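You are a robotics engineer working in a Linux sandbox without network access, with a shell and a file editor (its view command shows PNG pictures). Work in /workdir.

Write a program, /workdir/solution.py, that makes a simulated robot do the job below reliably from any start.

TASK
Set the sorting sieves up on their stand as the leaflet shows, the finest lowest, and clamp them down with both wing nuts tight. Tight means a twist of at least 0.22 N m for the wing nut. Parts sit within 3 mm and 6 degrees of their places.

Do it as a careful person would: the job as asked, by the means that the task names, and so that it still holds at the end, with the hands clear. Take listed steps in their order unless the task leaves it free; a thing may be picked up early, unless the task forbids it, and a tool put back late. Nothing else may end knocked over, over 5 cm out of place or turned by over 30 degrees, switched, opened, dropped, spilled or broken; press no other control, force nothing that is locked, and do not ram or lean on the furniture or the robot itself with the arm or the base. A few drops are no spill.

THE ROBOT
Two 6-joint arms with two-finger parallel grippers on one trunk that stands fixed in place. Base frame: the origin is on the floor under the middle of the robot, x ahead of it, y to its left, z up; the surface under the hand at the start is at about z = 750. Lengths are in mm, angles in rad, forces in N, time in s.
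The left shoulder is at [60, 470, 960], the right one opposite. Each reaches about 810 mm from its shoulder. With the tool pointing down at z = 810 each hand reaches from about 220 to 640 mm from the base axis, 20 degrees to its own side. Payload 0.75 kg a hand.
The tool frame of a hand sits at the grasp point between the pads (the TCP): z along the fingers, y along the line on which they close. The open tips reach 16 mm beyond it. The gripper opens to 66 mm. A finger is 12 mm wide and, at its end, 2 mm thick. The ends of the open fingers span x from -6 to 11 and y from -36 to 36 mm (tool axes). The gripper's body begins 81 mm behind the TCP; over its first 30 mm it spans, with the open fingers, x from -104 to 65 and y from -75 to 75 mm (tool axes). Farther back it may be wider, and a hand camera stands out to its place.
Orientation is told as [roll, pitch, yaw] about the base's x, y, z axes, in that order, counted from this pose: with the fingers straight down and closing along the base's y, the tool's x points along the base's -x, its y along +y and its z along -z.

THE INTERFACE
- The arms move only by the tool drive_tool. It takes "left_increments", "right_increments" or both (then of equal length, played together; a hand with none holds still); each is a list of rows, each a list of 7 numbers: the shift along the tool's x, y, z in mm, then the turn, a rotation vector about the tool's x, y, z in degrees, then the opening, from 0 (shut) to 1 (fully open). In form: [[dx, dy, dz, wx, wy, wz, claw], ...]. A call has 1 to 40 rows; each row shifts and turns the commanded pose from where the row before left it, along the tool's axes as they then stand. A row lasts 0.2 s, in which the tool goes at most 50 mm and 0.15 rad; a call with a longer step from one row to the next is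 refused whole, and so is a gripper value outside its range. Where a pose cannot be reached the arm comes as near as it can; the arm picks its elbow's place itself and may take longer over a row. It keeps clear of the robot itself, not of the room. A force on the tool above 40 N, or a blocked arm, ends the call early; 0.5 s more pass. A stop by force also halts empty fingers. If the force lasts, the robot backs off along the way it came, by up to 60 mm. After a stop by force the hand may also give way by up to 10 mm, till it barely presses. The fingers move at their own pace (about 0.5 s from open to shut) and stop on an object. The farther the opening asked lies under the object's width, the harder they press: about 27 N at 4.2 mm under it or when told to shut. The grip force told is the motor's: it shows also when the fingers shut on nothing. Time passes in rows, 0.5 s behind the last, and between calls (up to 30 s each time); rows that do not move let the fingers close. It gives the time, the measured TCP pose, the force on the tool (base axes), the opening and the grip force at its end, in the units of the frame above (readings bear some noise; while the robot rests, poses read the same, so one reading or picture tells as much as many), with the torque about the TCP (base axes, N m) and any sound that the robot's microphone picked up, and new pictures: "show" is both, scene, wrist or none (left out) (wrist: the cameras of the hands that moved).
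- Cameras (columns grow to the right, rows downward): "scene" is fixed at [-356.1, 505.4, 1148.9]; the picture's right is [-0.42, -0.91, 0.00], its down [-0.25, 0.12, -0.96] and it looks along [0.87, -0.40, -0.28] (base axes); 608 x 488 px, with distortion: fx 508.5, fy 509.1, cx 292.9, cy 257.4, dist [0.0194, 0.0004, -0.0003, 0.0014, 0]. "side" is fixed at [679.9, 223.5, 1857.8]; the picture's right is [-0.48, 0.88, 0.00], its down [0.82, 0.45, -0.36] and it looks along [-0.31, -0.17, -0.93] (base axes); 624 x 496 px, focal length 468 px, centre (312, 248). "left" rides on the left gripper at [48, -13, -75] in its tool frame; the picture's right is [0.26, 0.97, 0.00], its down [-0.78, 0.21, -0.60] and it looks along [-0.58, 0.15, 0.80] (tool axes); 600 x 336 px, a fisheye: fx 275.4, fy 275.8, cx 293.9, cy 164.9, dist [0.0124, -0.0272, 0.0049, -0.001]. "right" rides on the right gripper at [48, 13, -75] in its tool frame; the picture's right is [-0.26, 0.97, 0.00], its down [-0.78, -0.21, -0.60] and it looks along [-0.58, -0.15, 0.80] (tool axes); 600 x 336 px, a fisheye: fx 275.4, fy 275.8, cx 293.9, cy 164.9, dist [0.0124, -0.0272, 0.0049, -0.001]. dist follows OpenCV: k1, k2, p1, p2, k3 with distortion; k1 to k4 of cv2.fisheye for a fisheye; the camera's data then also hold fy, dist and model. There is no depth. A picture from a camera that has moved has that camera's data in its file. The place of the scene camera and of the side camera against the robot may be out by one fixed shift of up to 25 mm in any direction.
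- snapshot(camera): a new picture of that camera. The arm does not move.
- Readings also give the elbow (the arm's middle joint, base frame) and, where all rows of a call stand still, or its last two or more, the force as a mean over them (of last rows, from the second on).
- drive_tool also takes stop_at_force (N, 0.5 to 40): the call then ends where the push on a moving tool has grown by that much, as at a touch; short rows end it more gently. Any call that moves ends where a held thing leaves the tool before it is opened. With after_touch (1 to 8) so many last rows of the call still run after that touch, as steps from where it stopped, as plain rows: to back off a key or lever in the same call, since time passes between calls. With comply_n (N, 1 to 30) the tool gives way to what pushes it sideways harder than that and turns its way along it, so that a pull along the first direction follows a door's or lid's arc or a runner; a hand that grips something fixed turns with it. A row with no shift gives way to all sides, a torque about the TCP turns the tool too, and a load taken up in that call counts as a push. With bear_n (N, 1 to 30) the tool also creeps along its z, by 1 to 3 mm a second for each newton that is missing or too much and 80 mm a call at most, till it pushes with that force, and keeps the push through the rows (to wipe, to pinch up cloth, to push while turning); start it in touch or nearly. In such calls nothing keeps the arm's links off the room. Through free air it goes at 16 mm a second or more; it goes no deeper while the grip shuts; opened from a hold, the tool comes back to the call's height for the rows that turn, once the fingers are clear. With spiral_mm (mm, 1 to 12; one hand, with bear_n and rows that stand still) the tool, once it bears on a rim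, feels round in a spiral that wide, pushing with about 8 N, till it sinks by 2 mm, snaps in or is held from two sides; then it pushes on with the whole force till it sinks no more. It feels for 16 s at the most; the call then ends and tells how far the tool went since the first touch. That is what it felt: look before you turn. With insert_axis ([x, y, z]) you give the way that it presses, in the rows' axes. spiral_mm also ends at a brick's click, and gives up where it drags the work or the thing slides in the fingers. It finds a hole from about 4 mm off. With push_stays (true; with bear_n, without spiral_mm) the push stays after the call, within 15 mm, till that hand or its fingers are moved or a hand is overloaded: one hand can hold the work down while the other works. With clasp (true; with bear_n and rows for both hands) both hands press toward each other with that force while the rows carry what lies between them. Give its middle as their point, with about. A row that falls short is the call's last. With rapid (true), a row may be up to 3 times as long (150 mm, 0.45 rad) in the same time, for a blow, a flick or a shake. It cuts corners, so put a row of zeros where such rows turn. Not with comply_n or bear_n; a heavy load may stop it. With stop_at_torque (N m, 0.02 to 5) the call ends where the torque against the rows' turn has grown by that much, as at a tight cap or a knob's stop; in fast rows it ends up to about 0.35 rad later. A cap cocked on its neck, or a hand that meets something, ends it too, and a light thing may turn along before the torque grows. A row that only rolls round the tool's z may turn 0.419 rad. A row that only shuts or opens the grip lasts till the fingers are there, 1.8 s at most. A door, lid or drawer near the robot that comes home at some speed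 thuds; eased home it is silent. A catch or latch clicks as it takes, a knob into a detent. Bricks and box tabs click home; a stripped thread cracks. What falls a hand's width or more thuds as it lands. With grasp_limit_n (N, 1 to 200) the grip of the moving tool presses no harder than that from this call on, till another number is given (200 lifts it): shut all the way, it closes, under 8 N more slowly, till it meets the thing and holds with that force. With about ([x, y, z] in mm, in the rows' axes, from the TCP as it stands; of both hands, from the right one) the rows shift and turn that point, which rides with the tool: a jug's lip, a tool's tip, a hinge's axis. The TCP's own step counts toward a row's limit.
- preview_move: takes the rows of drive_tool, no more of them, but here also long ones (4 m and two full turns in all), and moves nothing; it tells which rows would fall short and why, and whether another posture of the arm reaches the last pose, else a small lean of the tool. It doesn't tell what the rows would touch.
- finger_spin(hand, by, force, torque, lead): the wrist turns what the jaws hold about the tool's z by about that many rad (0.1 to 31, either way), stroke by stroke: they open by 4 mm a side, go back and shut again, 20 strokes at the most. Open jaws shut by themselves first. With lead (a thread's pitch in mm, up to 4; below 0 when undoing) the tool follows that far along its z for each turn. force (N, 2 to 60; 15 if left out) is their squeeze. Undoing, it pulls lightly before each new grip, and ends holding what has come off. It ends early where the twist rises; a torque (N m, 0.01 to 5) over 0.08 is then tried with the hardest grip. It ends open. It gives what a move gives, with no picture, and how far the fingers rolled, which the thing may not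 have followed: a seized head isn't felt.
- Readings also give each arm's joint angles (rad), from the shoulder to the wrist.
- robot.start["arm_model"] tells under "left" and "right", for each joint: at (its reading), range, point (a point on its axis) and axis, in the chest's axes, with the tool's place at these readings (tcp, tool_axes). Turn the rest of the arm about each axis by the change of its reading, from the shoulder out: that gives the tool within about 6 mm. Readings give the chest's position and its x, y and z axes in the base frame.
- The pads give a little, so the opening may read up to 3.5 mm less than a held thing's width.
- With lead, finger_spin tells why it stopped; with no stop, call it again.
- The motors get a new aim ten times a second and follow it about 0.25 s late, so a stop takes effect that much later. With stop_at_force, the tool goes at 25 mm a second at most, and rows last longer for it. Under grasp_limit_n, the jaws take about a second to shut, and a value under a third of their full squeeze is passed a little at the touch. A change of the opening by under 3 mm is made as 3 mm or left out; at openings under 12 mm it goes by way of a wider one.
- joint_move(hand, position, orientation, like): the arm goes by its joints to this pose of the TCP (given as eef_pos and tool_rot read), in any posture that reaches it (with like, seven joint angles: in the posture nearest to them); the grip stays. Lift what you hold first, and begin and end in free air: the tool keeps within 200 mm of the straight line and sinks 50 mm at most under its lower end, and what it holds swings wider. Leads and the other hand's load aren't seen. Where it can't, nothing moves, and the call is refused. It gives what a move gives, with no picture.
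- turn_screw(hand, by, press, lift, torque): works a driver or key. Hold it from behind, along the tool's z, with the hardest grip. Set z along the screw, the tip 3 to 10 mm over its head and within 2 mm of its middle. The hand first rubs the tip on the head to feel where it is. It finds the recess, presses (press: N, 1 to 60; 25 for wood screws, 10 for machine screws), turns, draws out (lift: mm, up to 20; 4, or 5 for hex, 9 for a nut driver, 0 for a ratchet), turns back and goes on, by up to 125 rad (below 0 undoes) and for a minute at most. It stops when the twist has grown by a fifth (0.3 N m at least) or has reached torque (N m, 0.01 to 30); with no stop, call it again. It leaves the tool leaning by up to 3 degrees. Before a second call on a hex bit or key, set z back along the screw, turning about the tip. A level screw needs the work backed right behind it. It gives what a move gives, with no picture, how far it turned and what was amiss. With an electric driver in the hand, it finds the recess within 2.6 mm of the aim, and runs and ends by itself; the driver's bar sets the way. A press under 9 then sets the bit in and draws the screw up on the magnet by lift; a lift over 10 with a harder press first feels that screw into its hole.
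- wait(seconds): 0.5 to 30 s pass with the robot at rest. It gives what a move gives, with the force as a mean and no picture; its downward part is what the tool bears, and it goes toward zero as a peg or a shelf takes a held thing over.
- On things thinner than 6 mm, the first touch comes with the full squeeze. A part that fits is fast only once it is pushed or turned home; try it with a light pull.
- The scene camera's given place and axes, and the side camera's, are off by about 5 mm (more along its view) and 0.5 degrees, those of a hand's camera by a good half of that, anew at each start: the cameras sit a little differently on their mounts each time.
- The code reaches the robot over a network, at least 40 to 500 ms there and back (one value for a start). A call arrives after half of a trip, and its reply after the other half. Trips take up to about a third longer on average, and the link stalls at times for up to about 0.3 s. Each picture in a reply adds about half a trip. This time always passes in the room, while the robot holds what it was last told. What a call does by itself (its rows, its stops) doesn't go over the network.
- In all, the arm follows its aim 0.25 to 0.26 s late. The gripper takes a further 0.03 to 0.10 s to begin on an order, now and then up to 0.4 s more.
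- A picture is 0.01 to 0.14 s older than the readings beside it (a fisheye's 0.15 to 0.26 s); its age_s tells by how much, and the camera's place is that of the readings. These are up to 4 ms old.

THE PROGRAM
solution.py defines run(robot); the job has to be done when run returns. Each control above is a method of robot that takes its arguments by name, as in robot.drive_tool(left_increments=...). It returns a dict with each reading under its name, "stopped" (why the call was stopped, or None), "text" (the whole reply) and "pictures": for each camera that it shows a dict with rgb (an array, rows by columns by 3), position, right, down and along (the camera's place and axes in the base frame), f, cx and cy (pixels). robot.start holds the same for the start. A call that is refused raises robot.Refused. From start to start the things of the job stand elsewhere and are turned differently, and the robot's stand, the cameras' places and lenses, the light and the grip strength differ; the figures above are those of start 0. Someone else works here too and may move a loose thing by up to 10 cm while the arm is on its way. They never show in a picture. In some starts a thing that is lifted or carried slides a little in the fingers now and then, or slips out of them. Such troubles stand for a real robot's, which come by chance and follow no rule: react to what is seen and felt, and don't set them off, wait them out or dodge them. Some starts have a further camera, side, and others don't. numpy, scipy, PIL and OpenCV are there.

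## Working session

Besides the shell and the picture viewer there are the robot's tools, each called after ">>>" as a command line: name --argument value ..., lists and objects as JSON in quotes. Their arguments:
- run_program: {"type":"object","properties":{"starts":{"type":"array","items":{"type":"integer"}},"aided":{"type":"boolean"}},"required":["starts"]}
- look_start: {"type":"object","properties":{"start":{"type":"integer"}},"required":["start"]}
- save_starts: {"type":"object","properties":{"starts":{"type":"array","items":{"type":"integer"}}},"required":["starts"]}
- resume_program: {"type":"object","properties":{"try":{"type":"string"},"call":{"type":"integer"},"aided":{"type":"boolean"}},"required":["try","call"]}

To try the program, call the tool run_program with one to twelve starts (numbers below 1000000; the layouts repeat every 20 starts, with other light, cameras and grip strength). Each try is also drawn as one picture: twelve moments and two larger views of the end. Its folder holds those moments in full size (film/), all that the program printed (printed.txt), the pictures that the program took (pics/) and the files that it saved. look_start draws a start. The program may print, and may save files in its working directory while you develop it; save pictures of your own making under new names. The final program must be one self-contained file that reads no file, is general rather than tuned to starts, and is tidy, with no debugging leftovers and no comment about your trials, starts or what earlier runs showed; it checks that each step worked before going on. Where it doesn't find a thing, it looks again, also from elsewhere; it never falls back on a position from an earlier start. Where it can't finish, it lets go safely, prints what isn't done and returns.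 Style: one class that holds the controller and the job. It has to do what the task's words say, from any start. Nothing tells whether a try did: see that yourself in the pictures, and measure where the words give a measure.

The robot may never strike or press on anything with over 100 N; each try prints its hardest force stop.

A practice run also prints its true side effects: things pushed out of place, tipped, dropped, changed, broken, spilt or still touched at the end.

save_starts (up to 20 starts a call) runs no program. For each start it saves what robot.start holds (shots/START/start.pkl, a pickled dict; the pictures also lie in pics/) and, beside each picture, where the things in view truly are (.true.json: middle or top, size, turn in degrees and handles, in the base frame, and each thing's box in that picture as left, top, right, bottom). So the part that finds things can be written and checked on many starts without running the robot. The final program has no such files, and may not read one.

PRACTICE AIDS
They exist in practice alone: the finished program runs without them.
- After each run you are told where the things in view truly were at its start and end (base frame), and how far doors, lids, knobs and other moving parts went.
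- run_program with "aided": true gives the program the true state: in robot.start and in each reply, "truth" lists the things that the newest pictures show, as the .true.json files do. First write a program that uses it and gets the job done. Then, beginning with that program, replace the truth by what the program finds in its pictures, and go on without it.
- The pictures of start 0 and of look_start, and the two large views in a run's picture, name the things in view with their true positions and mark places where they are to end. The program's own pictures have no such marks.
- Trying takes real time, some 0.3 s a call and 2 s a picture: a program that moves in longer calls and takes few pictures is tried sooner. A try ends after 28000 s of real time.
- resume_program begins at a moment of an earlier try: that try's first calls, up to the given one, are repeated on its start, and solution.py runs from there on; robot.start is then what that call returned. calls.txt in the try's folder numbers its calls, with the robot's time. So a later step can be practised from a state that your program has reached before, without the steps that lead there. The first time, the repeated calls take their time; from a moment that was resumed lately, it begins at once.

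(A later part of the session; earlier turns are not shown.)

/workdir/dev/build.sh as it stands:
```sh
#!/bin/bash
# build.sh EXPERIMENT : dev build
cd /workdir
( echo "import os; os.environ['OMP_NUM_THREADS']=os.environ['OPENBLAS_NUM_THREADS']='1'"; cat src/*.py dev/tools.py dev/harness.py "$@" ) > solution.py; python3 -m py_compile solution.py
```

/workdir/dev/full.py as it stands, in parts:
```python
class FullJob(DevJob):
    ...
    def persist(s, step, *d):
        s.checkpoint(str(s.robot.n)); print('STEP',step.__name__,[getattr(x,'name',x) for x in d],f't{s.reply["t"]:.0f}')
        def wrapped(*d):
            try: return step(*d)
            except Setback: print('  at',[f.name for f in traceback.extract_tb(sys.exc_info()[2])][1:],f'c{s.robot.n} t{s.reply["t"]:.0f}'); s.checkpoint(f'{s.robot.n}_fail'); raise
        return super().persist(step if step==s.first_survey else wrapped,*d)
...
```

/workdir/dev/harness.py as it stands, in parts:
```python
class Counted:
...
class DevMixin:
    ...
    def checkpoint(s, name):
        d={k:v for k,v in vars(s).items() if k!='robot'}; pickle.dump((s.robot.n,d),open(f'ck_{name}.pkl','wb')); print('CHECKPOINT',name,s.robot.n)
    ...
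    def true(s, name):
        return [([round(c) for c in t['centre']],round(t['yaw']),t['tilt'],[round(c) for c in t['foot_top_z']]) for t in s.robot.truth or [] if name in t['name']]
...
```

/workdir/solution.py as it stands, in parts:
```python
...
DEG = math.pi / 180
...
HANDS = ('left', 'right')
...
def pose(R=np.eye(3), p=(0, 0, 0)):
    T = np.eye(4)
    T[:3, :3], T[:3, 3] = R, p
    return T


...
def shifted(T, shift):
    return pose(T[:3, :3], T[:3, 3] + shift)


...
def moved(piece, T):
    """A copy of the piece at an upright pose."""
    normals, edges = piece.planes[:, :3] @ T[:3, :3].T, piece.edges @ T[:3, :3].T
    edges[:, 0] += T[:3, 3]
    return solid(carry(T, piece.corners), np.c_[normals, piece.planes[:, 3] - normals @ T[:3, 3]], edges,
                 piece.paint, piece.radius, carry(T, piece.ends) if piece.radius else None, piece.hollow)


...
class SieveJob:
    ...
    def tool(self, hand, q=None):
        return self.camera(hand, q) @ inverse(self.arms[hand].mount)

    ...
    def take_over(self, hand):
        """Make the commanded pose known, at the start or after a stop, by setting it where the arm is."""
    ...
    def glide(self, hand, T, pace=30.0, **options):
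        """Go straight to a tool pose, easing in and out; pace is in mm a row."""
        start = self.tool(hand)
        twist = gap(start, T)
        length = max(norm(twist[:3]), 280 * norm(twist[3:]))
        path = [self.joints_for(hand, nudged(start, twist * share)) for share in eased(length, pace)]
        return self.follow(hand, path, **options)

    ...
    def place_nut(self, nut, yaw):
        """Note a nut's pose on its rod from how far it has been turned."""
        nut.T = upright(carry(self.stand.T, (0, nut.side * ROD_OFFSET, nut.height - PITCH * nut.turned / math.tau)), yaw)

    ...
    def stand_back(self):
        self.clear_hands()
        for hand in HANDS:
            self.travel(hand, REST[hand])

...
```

```bash
cd /workdir && cat src/f_core.py
```

```text
# ---------------------------------------------------------------- the controller

class Setback(Exception):
    """A step did not work out."""


class SieveJob:
    """Drives both arms, keeps track of the things and does the job."""

    def __init__(self, robot):
        self.robot = robot
        self.board = Record(name='board', kind='board', pieces=BOARD, T=upright(WORK_AREA))
        self.stand = Record(name='stand', kind='stand', pieces=STAND, T=upright(WORK_AREA + STAND_ON_BOARD))
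        self.things, self.nuts, self.stack_offset = [self.board, self.stand], {}, np.zeros(3)
        self.loose, self.spots, self.surveys, self.stand_place = kit(), [], 0, None
        self.arms = {hand: Record(
            claw=1.0, held=None, mount=MOUNT[hand], wood=USUAL_WOOD, last_seen=None,
            lag={way: -way * FRICTION_LAG for way in (1, -1)}, aim=None,
            errors=np.zeros(24), cov=np.diag(ARM_ERRORS ** 2)) for hand in HANDS}
        self.read(robot.start)

    # ------------------------------------------------------------ where the hands are

    def read(self, reply):
        self.reply = reply
        for hand, arm in self.arms.items():
            R = Rotation.from_euler('xyz', reply[hand + '_tool_rot']).as_matrix() @ hand_axes(0.0)
            arm.read = pose(R, reply[hand + '_eef_pos'])
            arm.q = joints_at(hand, arm.read)
            arm.opening = reply[hand + '_grip_width']
            arm.moment = np.array(reply[hand + '_moment'])

    def camera(self, hand, q=None):
        """The true pose of a hand's camera at these joint readings."""
        arm = self.arms[hand]
        foot, joints, mount, rest = arm.errors.reshape(4, 6)
        shoulder = pose(p=SHOULDER[hand])
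        T = nudged(shoulder, foot) @ inverse(shoulder) @ tool_pose(hand, (arm.q if q is None else q) + joints)
        return nudged(T @ MOUNT[hand] @ nudged(pose(), mount), rest)

    def tool(self, hand, q=None):
        return self.camera(hand, q) @ inverse(self.arms[hand].mount)

    def solids(self, hand):
        return hand_solids(hand, self.tool(hand), self.arms[hand].opening)

    def joints_for(self, hand, T):
        """The joint readings at which the tool truly has the pose T."""
        arm = self.arms[hand]
        foot, joints, mount, rest = arm.errors.reshape(4, 6)
        shoulder = pose(p=SHOULDER[hand])
        flange = nudged(T @ arm.mount, -rest) @ inverse(MOUNT[hand] @ nudged(pose(), mount))
        return joints_at(hand, shoulder @ inverse(nudged(shoulder, foot)) @ flange) - joints

    # ------------------------------------------------------------ looking

    def picture(self, hand):
        arm, shot = self.arms[hand], self.robot.snapshot(camera=hand)['pictures'][hand]
        view = arm.view = new_view(shot, self.camera(hand), arm.wood)
        view.hand, view.q = hand, arm.q
        for parts, grown in ((self.solids(hand)[:2], 0.8), (self.solids(OTHER[hand]), 3.0)):
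            view.hands += [(pieces, inverse(view.T) @ T, grown) for pieces, T in parts]
        return view

    def find_fingers(self, hand, views):
        """Find how the camera sits on the hand from pictures that show the fingers wide open."""
        blend = Record(**vars(views[0]))
        blend.rgb, blend.T, blend.hands = np.mean([view.rgb for view in views], axis=0), MOUNT[hand], []
        fingers = [Record(pieces=pieces, T=T) for pieces, T in hand_solids(hand, pose(), FULL_OPENING)[:2]]
        pairs = [(blend, Record(pieces=one.pieces[:1], T=one.T)) for one in fingers]
        self.arms[hand].mount = fit_pose(blend, spread(3, 0.003), pairs, fingers, 4).T
        for view in views:
            view.hands[:2] = [(one.pieces, inverse(blend.T) @ one.T, 0.8) for one in fingers]

    def camera_doubt(self, view):
        """How a view's pose depends on its arm's errors, and its covariance."""
        hand, arm, T = view.hand, self.arms[view.hand], view.T
        if arm.last_seen is not None:
            kept = np.r_[np.ones(18), np.full(6, math.exp(-0.03 - norm(view.q - arm.last_seen) / 0.5))]
            arm.errors = arm.errors * kept
            arm.cov = arm.cov * np.outer(kept, kept) + np.diag((1 - kept ** 2) * ARM_ERRORS ** 2)
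        arm.last_seen = view.q
        H = np.hstack([lever(T[:3, 3] - SHOULDER[hand]), jacobian(hand, view.q + arm.errors[6:12], T[:3, 3]),
                       block_diag(T[:3, :3], T[:3, :3]), np.eye(6)])
        return H, H @ arm.cov @ H.T

    def calibrate(self, view, H, before, after):
        """Learn the arm's errors from where a picture was truly taken."""
        arm = self.arms[view.hand]
        gain = arm.cov @ H.T @ np.linalg.inv(before)
        for _ in range(3):
            arm.errors = arm.errors + gain @ gap(self.camera(view.hand, view.q), view.T)
        arm.cov = arm.cov - gain @ (before - after) @ gain.T

    def note_wood(self, view):
        grid = ground_grid(self.board.T, np.arange(-100, 101, 10), np.arange(-305, 306, 10), BOARD_TOP).reshape(-1, 3)
        seen = grid[in_sight(view, grid, self.things[1:])]
        if len(seen) > 60:
            view.wood = self.arms[view.hand].wood = np.median(sample(view, project(view, seen)[None])[0], axis=0)

    def place_stand(self, T):
        """Note the stand's pose, level on the board; the nuts on its rods go along."""
        T = upright(np.r_[T[:2, 3], BOARD_TOP], heading(T[:3, 0]))
        for thing in [*self.nuts.values(), self.stand]:
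            thing.T = T @ inverse(self.stand.T) @ thing.T

    def track_stand(self, view, cov, drift):
        """Take the stand, which is loose on the board, to have moved if a view fits clearly better so."""
        movers, pairs = [view, self.stand], [(view, self.board), (view, self.stand)]
        priors = [self.camera(view.hand, view.q), self.stand.T]
        doubt, view.T = spread((drift, drift, 0.01), (1e-5, 1e-5, drift / 70)), priors[0]
        fit_pose(self.stand, doubt, pairs[1:], self.things, 2)
        refine_poses(movers, priors, block_diag(cov, doubt), pairs, self.things)
        view.T = priors[0]
        fit, found, self.stand.T = fit_pose(view, cov, pairs, self.things), self.stand.T, priors[1]
        if fit.share > max(view.fit.share + 0.08, 0.55):
            view.fit = fit
            self.place_stand(found)
        view.T = view.fit.T

    def locate(self, view, drift=0.0):
        """Find where a picture was taken from the board and the stand, which may have drifted."""
        H, cov = self.camera_doubt(view)
        view.T = self.camera(view.hand, view.q)
        self.note_wood(view)
        searches = 4 if np.trace(cov[3:, 3:]) > 0.015 ** 2 else 1
        view.fit = fit_pose(view, cov, [(view, thing) for thing in self.things[:2]], self.things, searches)
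        if drift and view.fit.share < 0.75:
            self.track_stand(view, cov, drift)
        if view.fit.share > 0.55 and view.fit.count > 25 * searches:
            self.calibrate(view, H, cov, view.fit.cov)
        view.T = self.camera(view.hand, view.q)
        return view

    def look(self, hand, drift=0.0):
        return self.locate(self.picture(hand), drift)

    # ------------------------------------------------------------ moving

    def take_over(self, hand):
        """Make the commanded pose known, at the start or after a stop, by setting it where the arm is."""
        arm = self.arms[hand]
        arm.aim = tool_pose(hand, arm.q - sag(hand, arm.q) - (arm.lag[1] + arm.lag[-1]) / 2)
        angles = Rotation.from_matrix(arm.aim[:3, :3] @ hand_axes(0.0)).as_euler('xyz')
        try:
            self.read(self.robot.joint_move(hand=hand, position=arm.aim[:3, 3].tolist(), orientation=angles.tolist()))
        except self.robot.Refused:
            arm.aim = arm.read

    def play(self, hand, aims, harmless=(), **options):
        """Send the commanded pose through these poses; gives the harmless cause of an early stop, if any."""
        arm, rows = self.arms[hand], []
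        for aim in aims:
            for step in row_steps(arm.aim, aim):
                move = inverse(arm.aim) @ step
                shift, degrees = move[:3, 3].round(1), (turn_vector(move[:3, :3]) / DEG).round(2)
                arm.aim = arm.aim @ pose(turn(degrees * DEG), shift)  # the robot rounds its rows like this
                rows.append(np.r_[shift, degrees, arm.claw].tolist())
        for first in range(0, len(rows), 40):
            try:
                self.read(self.robot.drive_tool(**{hand + '_increments': rows[first:first + 40]}, **options))
                stopped = self.reply['stopped']
            except self.robot.Refused as refusal:
                stopped = str(refusal)
            if stopped:
                for one in HANDS:
                    self.take_over(one)
                if not any(cause in stopped for cause in harmless):
                    raise Setback(f'the {hand} arm was stopped: {stopped}')
                return stopped
        return None

    def follow(self, hand, path, learn=True, **options):
        """Go through these joint readings, each joint's aim leading by what its friction holds back."""
        arm, aims, way = self.arms[hand], [], np.zeros(6)
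        if min(map(joint_room, path)) < min(joint_room(arm.q), 0) - 0.04:
            raise Setback(f'the {hand} arm does not reach that far')
        for before, q in zip([arm.q] + path, path):
            way = np.where(np.abs(q - before) > 1e-5, np.sign(q - before), way)
            lag = (arm.lag[1] * (1 + way) + arm.lag[-1] * (1 - way)) / 2
            aims.append(tool_pose(hand, q - sag(hand, q) - lag))
        if len(aims) == 1 and norm(gap(arm.aim, aims[0])[:3]) < LEAST_STEP:
            aims.insert(0, shifted(aims[0], 2 * LEAST_STEP * Z))
        stopped = self.play(hand, aims, **options)
        if learn and not stopped:
            miss = np.clip(arm.q - path[-1], -0.02, 0.02)
            for sign in (1, -1):
                rate = np.r_[0.4 * (way == sign)[:3] + 0.1 * (way == -sign)[:3], [0.2] * 3]
                usual = -sign * FRICTION_LAG
                arm.lag[sign] = np.clip(arm.lag[sign] + rate * miss, usual - 0.012, usual + 0.012)
        return stopped

    def glide(self, hand, T, pace=30.0, **options):
        """Go straight to a tool pose, easing in and out; pace is in mm a row."""
        start = self.tool(hand)
        twist = gap(start, T)
        length = max(norm(twist[:3]), 280 * norm(twist[3:]))
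        path = [self.joints_for(hand, nudged(start, twist * share)) for share in eased(length, pace)]
        return self.follow(hand, path, **options)

    def settle(self, hand, T, point=FINGERTIP, slack=(0.6, 1.2, 0.02), tries=5):
        """Bring a point of the hand to where the pose T puts it, moving as few joints as will do.

        slack is what may remain of the error sideways, in height and in turn."""
        arm = self.arms[hand]
        scale = 1 / np.repeat(slack, (2, 1, 3))
        for attempt in range(tries + 1):
            here = self.tool(hand) @ pose(p=point)
            error = gap(here, T @ pose(p=point)) * scale
            if max(norm(error[:2]), abs(error[2]), norm(error[3:])) < 1:
                return True
            if attempt < tries:
                self.follow(hand, [arm.q + fewest_joints(jacobian(hand, arm.q, here[:3, 3]) * scale[:, None], error)])
        return False

    def fingers(self, hand, opening, **options):
        arm = self.arms[hand]
        arm.claw = float(np.clip(opening / FULL_OPENING, 0, 1))
        self.play(hand, [arm.aim], **options)
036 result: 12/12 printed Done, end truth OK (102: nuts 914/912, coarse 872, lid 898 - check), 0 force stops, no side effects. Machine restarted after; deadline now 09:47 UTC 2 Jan
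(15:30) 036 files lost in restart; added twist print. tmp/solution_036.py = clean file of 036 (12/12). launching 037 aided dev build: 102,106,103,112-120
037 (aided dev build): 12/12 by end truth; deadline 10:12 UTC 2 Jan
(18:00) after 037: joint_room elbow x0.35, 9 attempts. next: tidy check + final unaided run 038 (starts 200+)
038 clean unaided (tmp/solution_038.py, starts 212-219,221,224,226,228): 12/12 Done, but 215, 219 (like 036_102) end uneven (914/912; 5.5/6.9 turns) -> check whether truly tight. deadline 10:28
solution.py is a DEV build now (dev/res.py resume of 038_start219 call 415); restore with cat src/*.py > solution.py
```

```bash
cd /workdir && sed -n 700,848p runs/038_start219/calls.txt | awk '{printf "%s:%s:%s ", $1,$2,substr($4,1,4)}' ; echo; cat runs/038_start219/printed.txt | cut -c1-250 | tail -30; ls runs/038_start219/pics | tail -30
```

```text
700:1375.0:driv 701:1376.8:driv 702:1378.2:driv 703:1379.2:driv 704:1380.2:driv 705:1380.3:snap 706:1382.4:driv 707:1383.4:driv 708:1385.0:driv 709:1385.8:driv 710:1386.8:driv 711:1387.8:driv 712:1388.8:driv 713:1389.8:driv 714:1390.8:driv 715:1391.8:driv 716:1392.8:driv 717:1393.8:driv 718:1395.3:driv 719:1396.5:driv 720:1398.3:driv 721:1399.9:driv 722:1400.9:driv 723:1401.9:driv 724:1403.1:driv 725:1404.5:driv 726:1407.2:driv 727:1408.2:driv 728:1408.3:snap 729:1410.3:driv 730:1411.1:driv 731:1412.8:driv 732:1414.1:driv 733:1415.6:driv 734:1416.5:driv 735:1417.6:driv 736:1418.6:driv 737:1419.6:driv 738:1420.7:driv 739:1421.7:driv 740:1422.7:driv 741:1423.7:driv 742:1424.7:driv 743:1425.7:driv 744:1426.9:driv 745:1428.3:driv 746:1429.1:join 747:1429.9:join 748:1431.7:driv 749:1432.7:driv 750:1433.9:driv 751:1435.3:driv 752:1436.3:driv 753:1437.5:driv 754:1438.5:driv 755:1438.6:snap 756:1441.3:driv 757:1442.1:driv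 758:1443.8:driv 759:1444.6:driv 760:1445.6:driv 761:1446.6:driv 762:1447.7:driv 763:1448.7:driv 764:1449.7:driv 765:1450.7:driv 766:1452.0:driv 767:1453.6:driv 768:1454.8:driv 769:1455.7:join 770:1456.5:join 771:1458.3:driv 772:1459.3:driv 773:1460.5:driv 774:1461.9:driv 775:1464.6:driv 776:1465.6:driv 777:1465.6:snap 778:1467.0:driv 779:1468.0:driv 780:1469.7:driv 781:1470.7:driv 782:1472.3:driv 783:1473.0:driv 784:1474.0:driv 785:1475.0:driv 786:1476.0:driv 787:1477.2:driv 788:1478.2:driv 789:1479.2:driv 790:1480.2:driv 791:1481.2:driv 792:1482.2:driv 793:1483.1:driv 794:1484.1:driv 795:1485.7:driv 796:1486.7:driv 797:1487.7:driv 798:1488.8:driv 799:1490.3:driv 800:1491.3:driv 801:1492.3:driv 802:1492.4:snap 803:1494.2:driv 804:1495.0:driv 805:1496.6:driv 806:1501.9:driv 807:1508.8:driv 808:1508.9:snap 809:1510.7:driv 810:1516.3:driv 811:1516.3:snap 812:1518.2:driv 813:1520.0:driv 814:1521.0:driv 815:1522.8:driv 816:1523.9:driv 817:1524.9:driv 818:1525.0:snap 819:1527.7:driv 820:1530.0:driv 821:1530.8:join 822:1531.6:join 823:1533.4:driv 824:1534.8:driv 825:1536.2:driv 826:1537.3:driv 827:1538.3:driv 828:1538.3:snap 829:1541.0:driv 830:1542.3:driv 831:1543.9:driv 832:1544.9:driv 833:1546.0:driv 834:1546.8:driv 835:1548.3:driv 836:1549.3:driv 837:1550.4:driv 838:1551.4:driv 839:1552.6:driv 840:1554.0:driv 841:1556.6:driv 842:1557.6:driv 843:1557.7:snap 844:1559.8:driv 845:1560.6:driv 846:1562.2:driv 847:1569.1:driv 848:1576.0:driv 
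Setback: the coarse sieve is no longer where it was.
Setback: the sieve lid does not sit in its place.
Done: the sieves are stacked, and the wing nuts hold 0.41 N m after 5.5 turns and 0.85 N m after 6.9 turns.
720_right.json
720_right.png
731_right.json
731_right.png
744_right.json
744_right.png
750_left.json
750_left.png
753_right.json
753_right.png
762_left.json
762_left.png
785_left.json
785_left.png
812_left.json
812_left.png
835_left.json
835_left.png
860_left.json
860_left.png
866_right.json
866_right.png
869_left.json
869_left.png
876_right.json
876_right.png
887_right.json
887_right.png
902_right.json
902_right.png
```

```bash
cd /workdir && grep -nE "STEP|WINGS|TURN|STACK|RESULT|Setback" runs/039_start219/printed.txt | cut -c1-260 | awk 'NR>30' | grep -v STACK | head -80; grep STACK runs/039_start219/printed.txt | tail -1
```

```text
115:  WINGS pushed 150 went 142 total 5.08 0.83/118 yaw 107 [([475, 38, 914], -73, 0, [905, 923])] off [-0.2 -0.7] dq [ 0.   -0.03]
122:  WINGS pushed 150 went 161 total 5.53 0.76/110 yaw 126 [([475, 38, 914], 126, 0, [904, 923])] off [-0.4  0.1] dq [ 0.   -0.03]
129:  WINGS pushed 80 went 77 total 5.74 0.76/114 yaw 48 [([475, 38, 913], 48, 0, [904, 923])] off [-0.4 -0.5] dq [-0.   -0.03]
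132:STEP screw ['wing nut', True] t1098
134:TURN -1 right lean 13.0 q2 1.00
142:  WINGS pushed 0 went -1 total -0.00 0.88/103 yaw 2 [([475, -78, 919], 1, 0, [910, 929])] off [-0.4  0.1] dq [-0.   -0.03]
151:  WINGS pushed 150 went 154 total 0.42 0.79/114 yaw 28 [([475, -78, 919], -151, 0, [909, 928])] off [-0.7  0.1] dq [-0.01 -0.02]
158:  WINGS pushed 100 went 101 total 0.71 0.78/107 yaw 107 [([475, -78, 918], 107, 0, [909, 928])] off [-0.5 -0.8] dq [-0.01 -0.02]
168:  WINGS pushed 150 went 155 total 1.14 0.80/109 yaw 132 [([475, -78, 918], -48, 0, [909, 927])] off [-0.6 -0. ] dq [-0.01 -0.02]
175:  WINGS pushed 150 went 149 total 1.55 0.81/106 yaw 163 [([475, -78, 918], 163, 0, [908, 927])] off [-0.3 -0.2] dq [-0.   -0.02]
183:  WINGS pushed 150 went 153 total 1.97 0.87/111 yaw 10 [([475, -78, 917], 10, 0, [908, 927])] off [-0.6  0.1] dq [-0.01 -0.01]
190:  WINGS pushed 150 went 149 total 2.39 0.77/112 yaw 42 [([475, -78, 917], -138, 0, [907, 926])] off [-0.5  0.7] dq [-0.01 -0.02]
197:  WINGS pushed 109 went 113 total 2.70 0.84/109 yaw 108 [([475, -78, 916], 108, 0, [907, 926])] off [-0.5 -0.7] dq [-0.   -0.02]
204:  WINGS pushed 150 went 148 total 3.11 0.82/106 yaw 140 [([475, -78, 916], -40, 0, [907, 925])] off [-0.5 -0.2] dq [-0.   -0.03]
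213:  WINGS pushed 150 went 154 total 3.54 0.82/110 yaw 167 [([475, -78, 916], 166, 0, [906, 925])] off [-0.4 -0.1] dq [-0.   -0.03]
220:  WINGS pushed 150 went 148 total 3.95 0.87/113 yaw 19 [([474, -77, 915], 19, 0, [906, 925])] off [-0.5  0.1] dq [-0.   -0.03]
228:  WINGS pushed 86 went 91 total 4.20 0.81/112 yaw 107 [([474, -77, 915], -73, 0, [906, 924])] off [-0.5 -0.7] dq [-0.   -0.02]
236:  WINGS pushed 150 went 149 total 4.62 0.75/107 yaw 138 [([474, -77, 915], 138, 0, [905, 924])] off [-0.7 -0.3] dq [-0.   -0.01]
243:  WINGS pushed 150 went 154 total 5.05 0.83/109 yaw 164 [([474, -77, 914], -16, 0, [905, 923])] off [-0.5 -0.2] dq [-0.01 -0.  ]
251:  WINGS pushed 150 went 148 total 5.46 0.86/112 yaw 17 [([474, -77, 914], -164, 0, [904, 923])] off [-0.5  0.2] dq [-0.01 -0.  ]
258:  WINGS pushed 105 went 112 total 5.77 0.82/112 yaw 84 [([474, -77, 913], 84, 0, [904, 923])] off [-0.7 -1.2] dq [-0.01  0.  ]
278:  WINGS pushed 98 went 55 total 5.92 0.83/82 yaw 29 [([474, -77, 913], 30, 0, [904, 923])] off [-0.6  0.1] dq [ 0. -0.]
298:  WINGS pushed 74 went 48 total 6.05 0.72/91 yaw 161 [([474, -77, 913], -18, 0, [904, 922])] off [-0.6 -0. ] dq [0.01 0.01]
316:  WINGS pushed 30 went 33 total 6.15 0.73/111 yaw 128 [([474, -77, 913], -52, 0, [904, 922])] off [-0.7  0.3] dq [ 0. -0.]
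319:STEP screw ['wing nut', True] t1427
321:TURN 1 left lean 17.0 q2 0.90
329:  WINGS pushed 0 went -0 total 5.74 0.82/116 yaw 49 [([474, 39, 913], 48, 0, [904, 923])] off [-0.6 -0.4] dq [ 0.   -0.06]
358:  WINGS pushed 111 went 105 total 6.04 0.55/112 yaw 123 [([474, 39, 913], -67, 0, [904, 923])] off [-1.3  1.4] dq [0.   0.03]
361:STEP screw ['wing nut', True] t1493
363:TURN -1 right lean 13.0 q2 1.01
371:  WINGS pushed 0 went 0 total 6.15 0.72/107 yaw 128 [([474, -77, 913], -52, 0, [904, 922])] off [-0.7  0.2] dq [-0.   -0.05]
384:  WINGS pushed 0 went 0 total 6.15 0.69/108 yaw 128 [([474, -77, 913], -53, 0, [904, 922])] off [-0.6  0.4] dq [ 0.   -0.01]
387:RESULT [(-1, np.float64(0.3799517396225215), np.float64(6.1482256344217445)), (1, np.float64(0.4566098240923436), np.float64(6.035711482431282))]
  STACK [('catch ', [474.0, -20.0, 789.0], 0, [771.0, 806.0]), ('fine s', [475.0, -20.0, 817.0], 0, [799.0, 834.0]), ('medium', [475.0, -20.0, 845.0], 0, [827.0, 862.0]), ('coarse', [475.0, -20.0, 873.0], 0, [855.0, 890.0]), ('sieve ', [475.0, -19.0, 899.0], 0, [883.0, 914.0]), ('clamp ', [475.0, -18.0, 899.0], 0, [894.0, 904.0]), ('wing n', [474.0, -77.0, 913.0], 0, [904.0, 922.0]), ('wing n', [474.0, 39.0, 913.0], 0, [904.0, 923.0]), ('sieve ', [474.0, -19.0, 838.0], 0, [759.0, 917.0])]
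```

```bash
cd /workdir && cat > dev/res2.py <<'EOF'
def true_turns(t):
    ok=[x for x in np.arange(-1,9,0.02) if round(919.15-x)==t[0][2] and round(909.8-x)==t[3][0] and round(928.54-x)==t[3][1]]
    return float(np.mean(ok)) if ok else 919.15-t[0][2]
class Resumed(FullJob):
    def stack(s):
        print('  STACK',[(t['name'][:6],t['centre'],t['tilt'],round(t['yaw']),t['foot_top_z']) for t in s.robot.truth or [] if any(w in t['name'] for w in ('pan','fine','medium','coarse','lid','yoke','wing','stand'))])
    def see_wings(s,hand,nut):
        super().see_wings(hand,nut); s.stack()
    def work(s):
        s.stack()
        for hand in HANDS: s.take_over(hand)
        for hand in HANDS:
            if s.tool(hand)[2,3]<985: s.glide(hand, shifted(s.tool(hand), 50*Z-40*X))
        for part in s.loose[:6]: s.stand.pieces=s.stand.pieces+[moved(piece,pose(p=part.height*Z)) for piece in part.pieces]
        nuts,s.loose=s.loose[6:],[]
        s.persist(s.first_survey); s.stack()
        start=sorted(s.true('wing nut'),key=lambda t:t[0][1])
        for side,nut,t in zip((-1,1),nuts,start):
            nut.side,nut.turned,nut.pushed,nut.twist,nut.drags=side,true_turns(t)*math.tau,0.,0.,[0.1]
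            s.place_nut(nut,t[1]*DEG); s.nuts[side]=nut; s.things.append(nut); print('NUT',side,t,nut.turned/math.tau)
        high,low=sorted(nuts,key=lambda n:n.turned)
        s.persist(s.draw_stand_near)
        for nut in (high,low,high): s.persist(s.screw,nut,True); print('TWIST',nut.side,nut.twist,nut.drags)
        s.stand_back(); print('RESULT',[(n.side,n.twist,n.turned/math.tau) for n in nuts])
def run(robot):
    try: j=Resumed(Counted(robot,0)); j.work(); print('END',j.robot.n,j.reply['t'])
    except Exception: traceback.print_exc(file=sys.stdout); j.checkpoint('crash')
    print(' '*3000)
EOF
bash dev/build.sh dev/full.py dev/res2.py; tail -1 runs/038_start215/calls.txt; tail -1 runs/038_start219/calls.txt; grep -n "def first_survey" -A32 src/h_find.py; sed -n 600,900p runs/038_start215/calls.txt | awk '{printf "%s:%s:%s ", $1,$2,substr($4,1,4)}'
```

```text
832 1552.4 s drive_tool
848 1576.0 s drive_tool
195:    def first_survey(self):
196-        """Find the board, calibrate both arms on it and find the parts."""
197-        for hand in HANDS:
198-            self.take_over(hand)
199-        for hand in HANDS:
200-            self.glide(hand, shifted(FIRST_LOOK[hand], 15 * self.surveys * X))
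201-        self.things = [self.board]
202-        self.find_board([self.picture(hand) for hand in HANDS])
203-        self.stand.T = self.board.T @ pose(p=STAND_ON_BOARD)
204-        self.things.append(self.stand)
205-        views = self.look_round()
206-        for hand, own in zip(HANDS, (views[0::2], views[1::2])):
207-            self.find_fingers(hand, own)
208-            self.get_bearings(hand, own)
209-        shift = -np.mean([arm.errors[:3] for arm in self.arms.values()], axis=0) * [1, 1, 0]
210-        self.board.T, self.stand.T = shifted(self.board.T, shift), shifted(self.stand.T, shift)
211-        if min(self.get_bearings(hand, own) for hand, own in zip(HANDS, (views[0::2], views[1::2]))) < 0.6:
212-            raise Setback('the board is not to be made out')
213-        self.take_stock(views)
214-        self.stand_place = self.stand.T[:3, 3]
600:1168.0:driv 601:1173.8:driv 602:1175.2:driv 603:1177.8:driv 604:1178.7:driv 605:1178.8:snap 606:1181.3:driv 607:1187.5:driv 608:1188.9:driv 609:1190.4:driv 610:1191.4:driv 611:1191.5:snap 612:1194.0:driv 613:1198.8:driv 614:1200.2:driv 615:1202.8:driv 616:1203.8:driv 617:1203.9:snap 618:1205.8:driv 619:1207.4:driv 620:1208.4:driv 621:1214.2:driv 622:1215.5:driv 623:1218.2:driv 624:1219.1:driv 625:1219.2:snap 626:1221.8:driv 627:1228.2:driv 628:1228.9:join 629:1229.7:join 630:1231.6:driv 631:1232.9:driv 632:1234.3:driv 633:1235.3:driv 634:1235.3:snap 635:1237.8:driv 636:1238.9:driv 637:1240.5:driv 638:1241.5:driv 639:1242.5:driv 640:1243.4:driv 641:1244.9:driv 642:1245.8:driv 643:1246.8:driv 644:1247.8:driv 645:1248.9:driv 646:1250.3:driv 647:1252.9:driv 648:1253.8:driv 649:1253.9:snap 650:1255.8:driv 651:1256.6:driv 652:1258.2:driv 653:1264.9:driv 654:1272.1:driv 655:1272.2:snap 656:1273.8:driv 657:1279.1:driv 658:1279.2:snap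 659:1280.9:driv 660:1282.7:driv 661:1283.7:driv 662:1285.4:driv 663:1286.8:driv 664:1287.8:driv 665:1287.8:snap 666:1289.7:driv 667:1291.2:driv 668:1292.2:driv 669:1293.8:driv 670:1294.7:driv 671:1295.7:driv 672:1296.6:driv 673:1297.6:driv 674:1298.6:driv 675:1299.5:driv 676:1300.5:driv 677:1301.5:driv 678:1302.4:driv 679:1303.4:driv 680:1304.4:driv 681:1305.3:driv 682:1306.3:driv 683:1307.2:driv 684:1308.6:driv 685:1309.8:driv 686:1311.2:driv 687:1313.7:driv 688:1314.8:driv 689:1314.8:snap 690:1316.8:driv 691:1317.7:driv 692:1318.5:driv 693:1320.2:driv 694:1321.2:driv 695:1322.2:driv 696:1323.1:driv 697:1324.1:driv 698:1325.0:driv 699:1326.0:driv 700:1327.0:driv 701:1327.9:driv 702:1328.9:driv 703:1329.9:driv 704:1330.8:driv 705:1331.8:driv 706:1332.8:driv 707:1333.7:driv 708:1334.7:driv 709:1335.9:driv 710:1337.3:driv 711:1338.3:driv 712:1338.3:snap 713:1341.0:driv 714:1341.8:driv 715:1343.4:driv 716:1344.1:driv 717:1345.1:driv 718:1346.0:driv 719:1347.0:driv 720:1348.0:driv 721:1349.0:driv 722:1350.0:driv 723:1351.0:driv 724:1351.9:driv 725:1352.9:driv 726:1353.8:driv 727:1354.8:driv 728:1356.0:driv 729:1357.2:driv 730:1358.5:driv 731:1361.2:driv 732:1362.2:driv 733:1362.3:snap 734:1364.8:driv 735:1365.7:driv 736:1366.5:driv 737:1368.0:driv 738:1369.0:driv 739:1370.0:driv 740:1370.9:driv 741:1372.0:driv 742:1373.0:driv 743:1373.9:driv 744:1374.9:driv 745:1375.8:driv 746:1376.8:driv 747:1377.8:driv 748:1379.2:driv 749:1380.2:driv 750:1381.9:driv 751:1383.3:driv 752:1384.7:driv 753:1385.8:driv 754:1385.8:snap 755:1387.7:driv 756:1388.5:driv 757:1390.0:driv 758:1395.3:driv 759:1402.2:driv 760:1402.3:snap 761:1404.2:driv 762:1409.3:driv 763:1409.3:snap 764:1411.4:driv 765:1413.1:driv 766:1414.1:driv 767:1415.9:driv 768:1418.0:driv 769:1419.0:driv 770:1419.1:snap 771:1422.0:driv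 772:1428.9:driv 773:1430.4:driv 774:1431.8:driv 775:1432.9:driv 776:1433.0:snap 777:1435.1:driv 778:1435.8:driv 779:1437.4:driv 780:1442.0:driv 781:1448.7:driv 782:1448.7:snap 783:1448.8:snap 784:1455.3:driv 785:1461.3:driv 786:1461.4:snap 787:1461.5:snap 788:1464.3:driv 789:1467.1:driv 790:1467.2:snap 791:1467.3:snap 792:1471.1:driv 793:1474.9:driv 794:1475.0:snap 795:1475.1:snap 796:1479.1:driv 797:1483.4:driv 798:1483.4:snap 799:1483.5:snap 800:1500.8:driv 801:1500.9:snap 802:1502.7:driv 803:1507.6:driv 804:1507.6:snap 805:1509.5:driv 806:1511.2:driv 807:1512.2:driv 808:1514.0:driv 809:1514.9:driv 810:1515.9:driv 811:1516.0:snap 812:1518.8:driv 813:1519.8:driv 814:1520.7:driv 815:1522.3:driv 816:1523.3:driv 817:1524.2:driv 818:1525.9:driv 819:1526.7:driv 820:1528.2:driv 821:1529.1:driv 822:1530.6:driv 823:1532.3:driv 824:1533.7:driv 825:1535.0:driv 826:1536.0:driv 827:1536.1:snap 828:1538.2:driv 829:1539.0:driv 830:1540.6:driv 831:1545.8:driv 832:1552.4:driv 
```

>>> resume_program --try "038_start219" --call 848 --aided true

```text
start 219: the program ran to its end; ended at 1893 s after 201 calls; force stops 0; side effects: none; picture: runs/040_start219/film.png
truly, at the start (base frame, mm): catch pan middle [480.0, -275.0, 776.0], turned -90.0 degrees; fine sieve middle [375.0, 125.0, 776.0], turned -65.0 degrees; medium sieve middle [335.0, -161.0, 776.0], turned 87.0 degrees; coarse sieve middle [480.0, 235.0, 776.0], turned -15.0 degrees; sieve lid middle [329.0, 253.0, 774.0], turned 100.0 degrees; clamp yoke middle [360.0, -20.0, 764.0], turned -90.0 degrees; wing nut middle [485.0, -160.0, 768.0], turned -90.0 degrees; wing nut middle [393.0, -245.0, 766.0], turned 58.0 degrees; sieve board middle [425.0, -20.0, 754.0], turned -90.0 degrees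; sieve stand middle [475.0, -20.0, 838.0], turned -90.0 degrees; cord lock plunger middle [583.0, 120.0, 754.0], turned 10.0 degrees; cord lock plunger middle [586.0, 96.0, 754.0], turned 163.0 degrees; cord lock plunger middle [584.0, 142.0, 754.0], turned -132.0 degrees; cord lock plunger middle [597.0, 125.0, 754.0], turned -162.0 degrees; cord lock barrel middle [595.0, 61.0, 758.0], turned 119.0 degrees; cord lock barrel middle [602.0, 87.0, 758.0], turned -33.0 degrees
truly, at the end (base frame, mm): catch pan middle [474.0, -19.0, 789.0], turned -47.0 degrees; fine sieve middle [474.0, -20.0, 817.0], turned 55.0 degrees; medium sieve middle [473.0, -21.0, 844.0], turned -80.0 degrees; coarse sieve middle [473.0, -20.0, 872.0], turned 58.0 degrees; sieve lid middle [473.0, -19.0, 898.0], turned -155.0 degrees; clamp yoke middle [473.0, -18.0, 898.0], turned -91.0 degrees; wing nut middle [473.0, -77.0, 913.0], turned 1.0 degrees; wing nut middle [474.0, 39.0, 912.0], turned -19.0 degrees; cord lock barrel middle [536.0, 352.0, 758.0], turned -149.0 degrees; sieve leaflet middle [565.0, -490.0, 883.0], turned -165.0 degrees; cord lock plunger middle [573.0, 335.0, 754.0], turned -53.0 degrees; cord lock barrel middle [576.0, 351.0, 758.0], turned 106.0 degrees; cord lock plunger middle [578.0, 311.0, 754.0], turned -29.0 degrees; cord lock barrel middle [583.0, 281.0, 758.0], turned 144.0 degrees; cord lock plunger middle [585.0, 301.0, 754.0], turned -143.0 degrees; cord lock barrel middle [593.0, 332.0, 758.0], turned -18.0 degrees
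```

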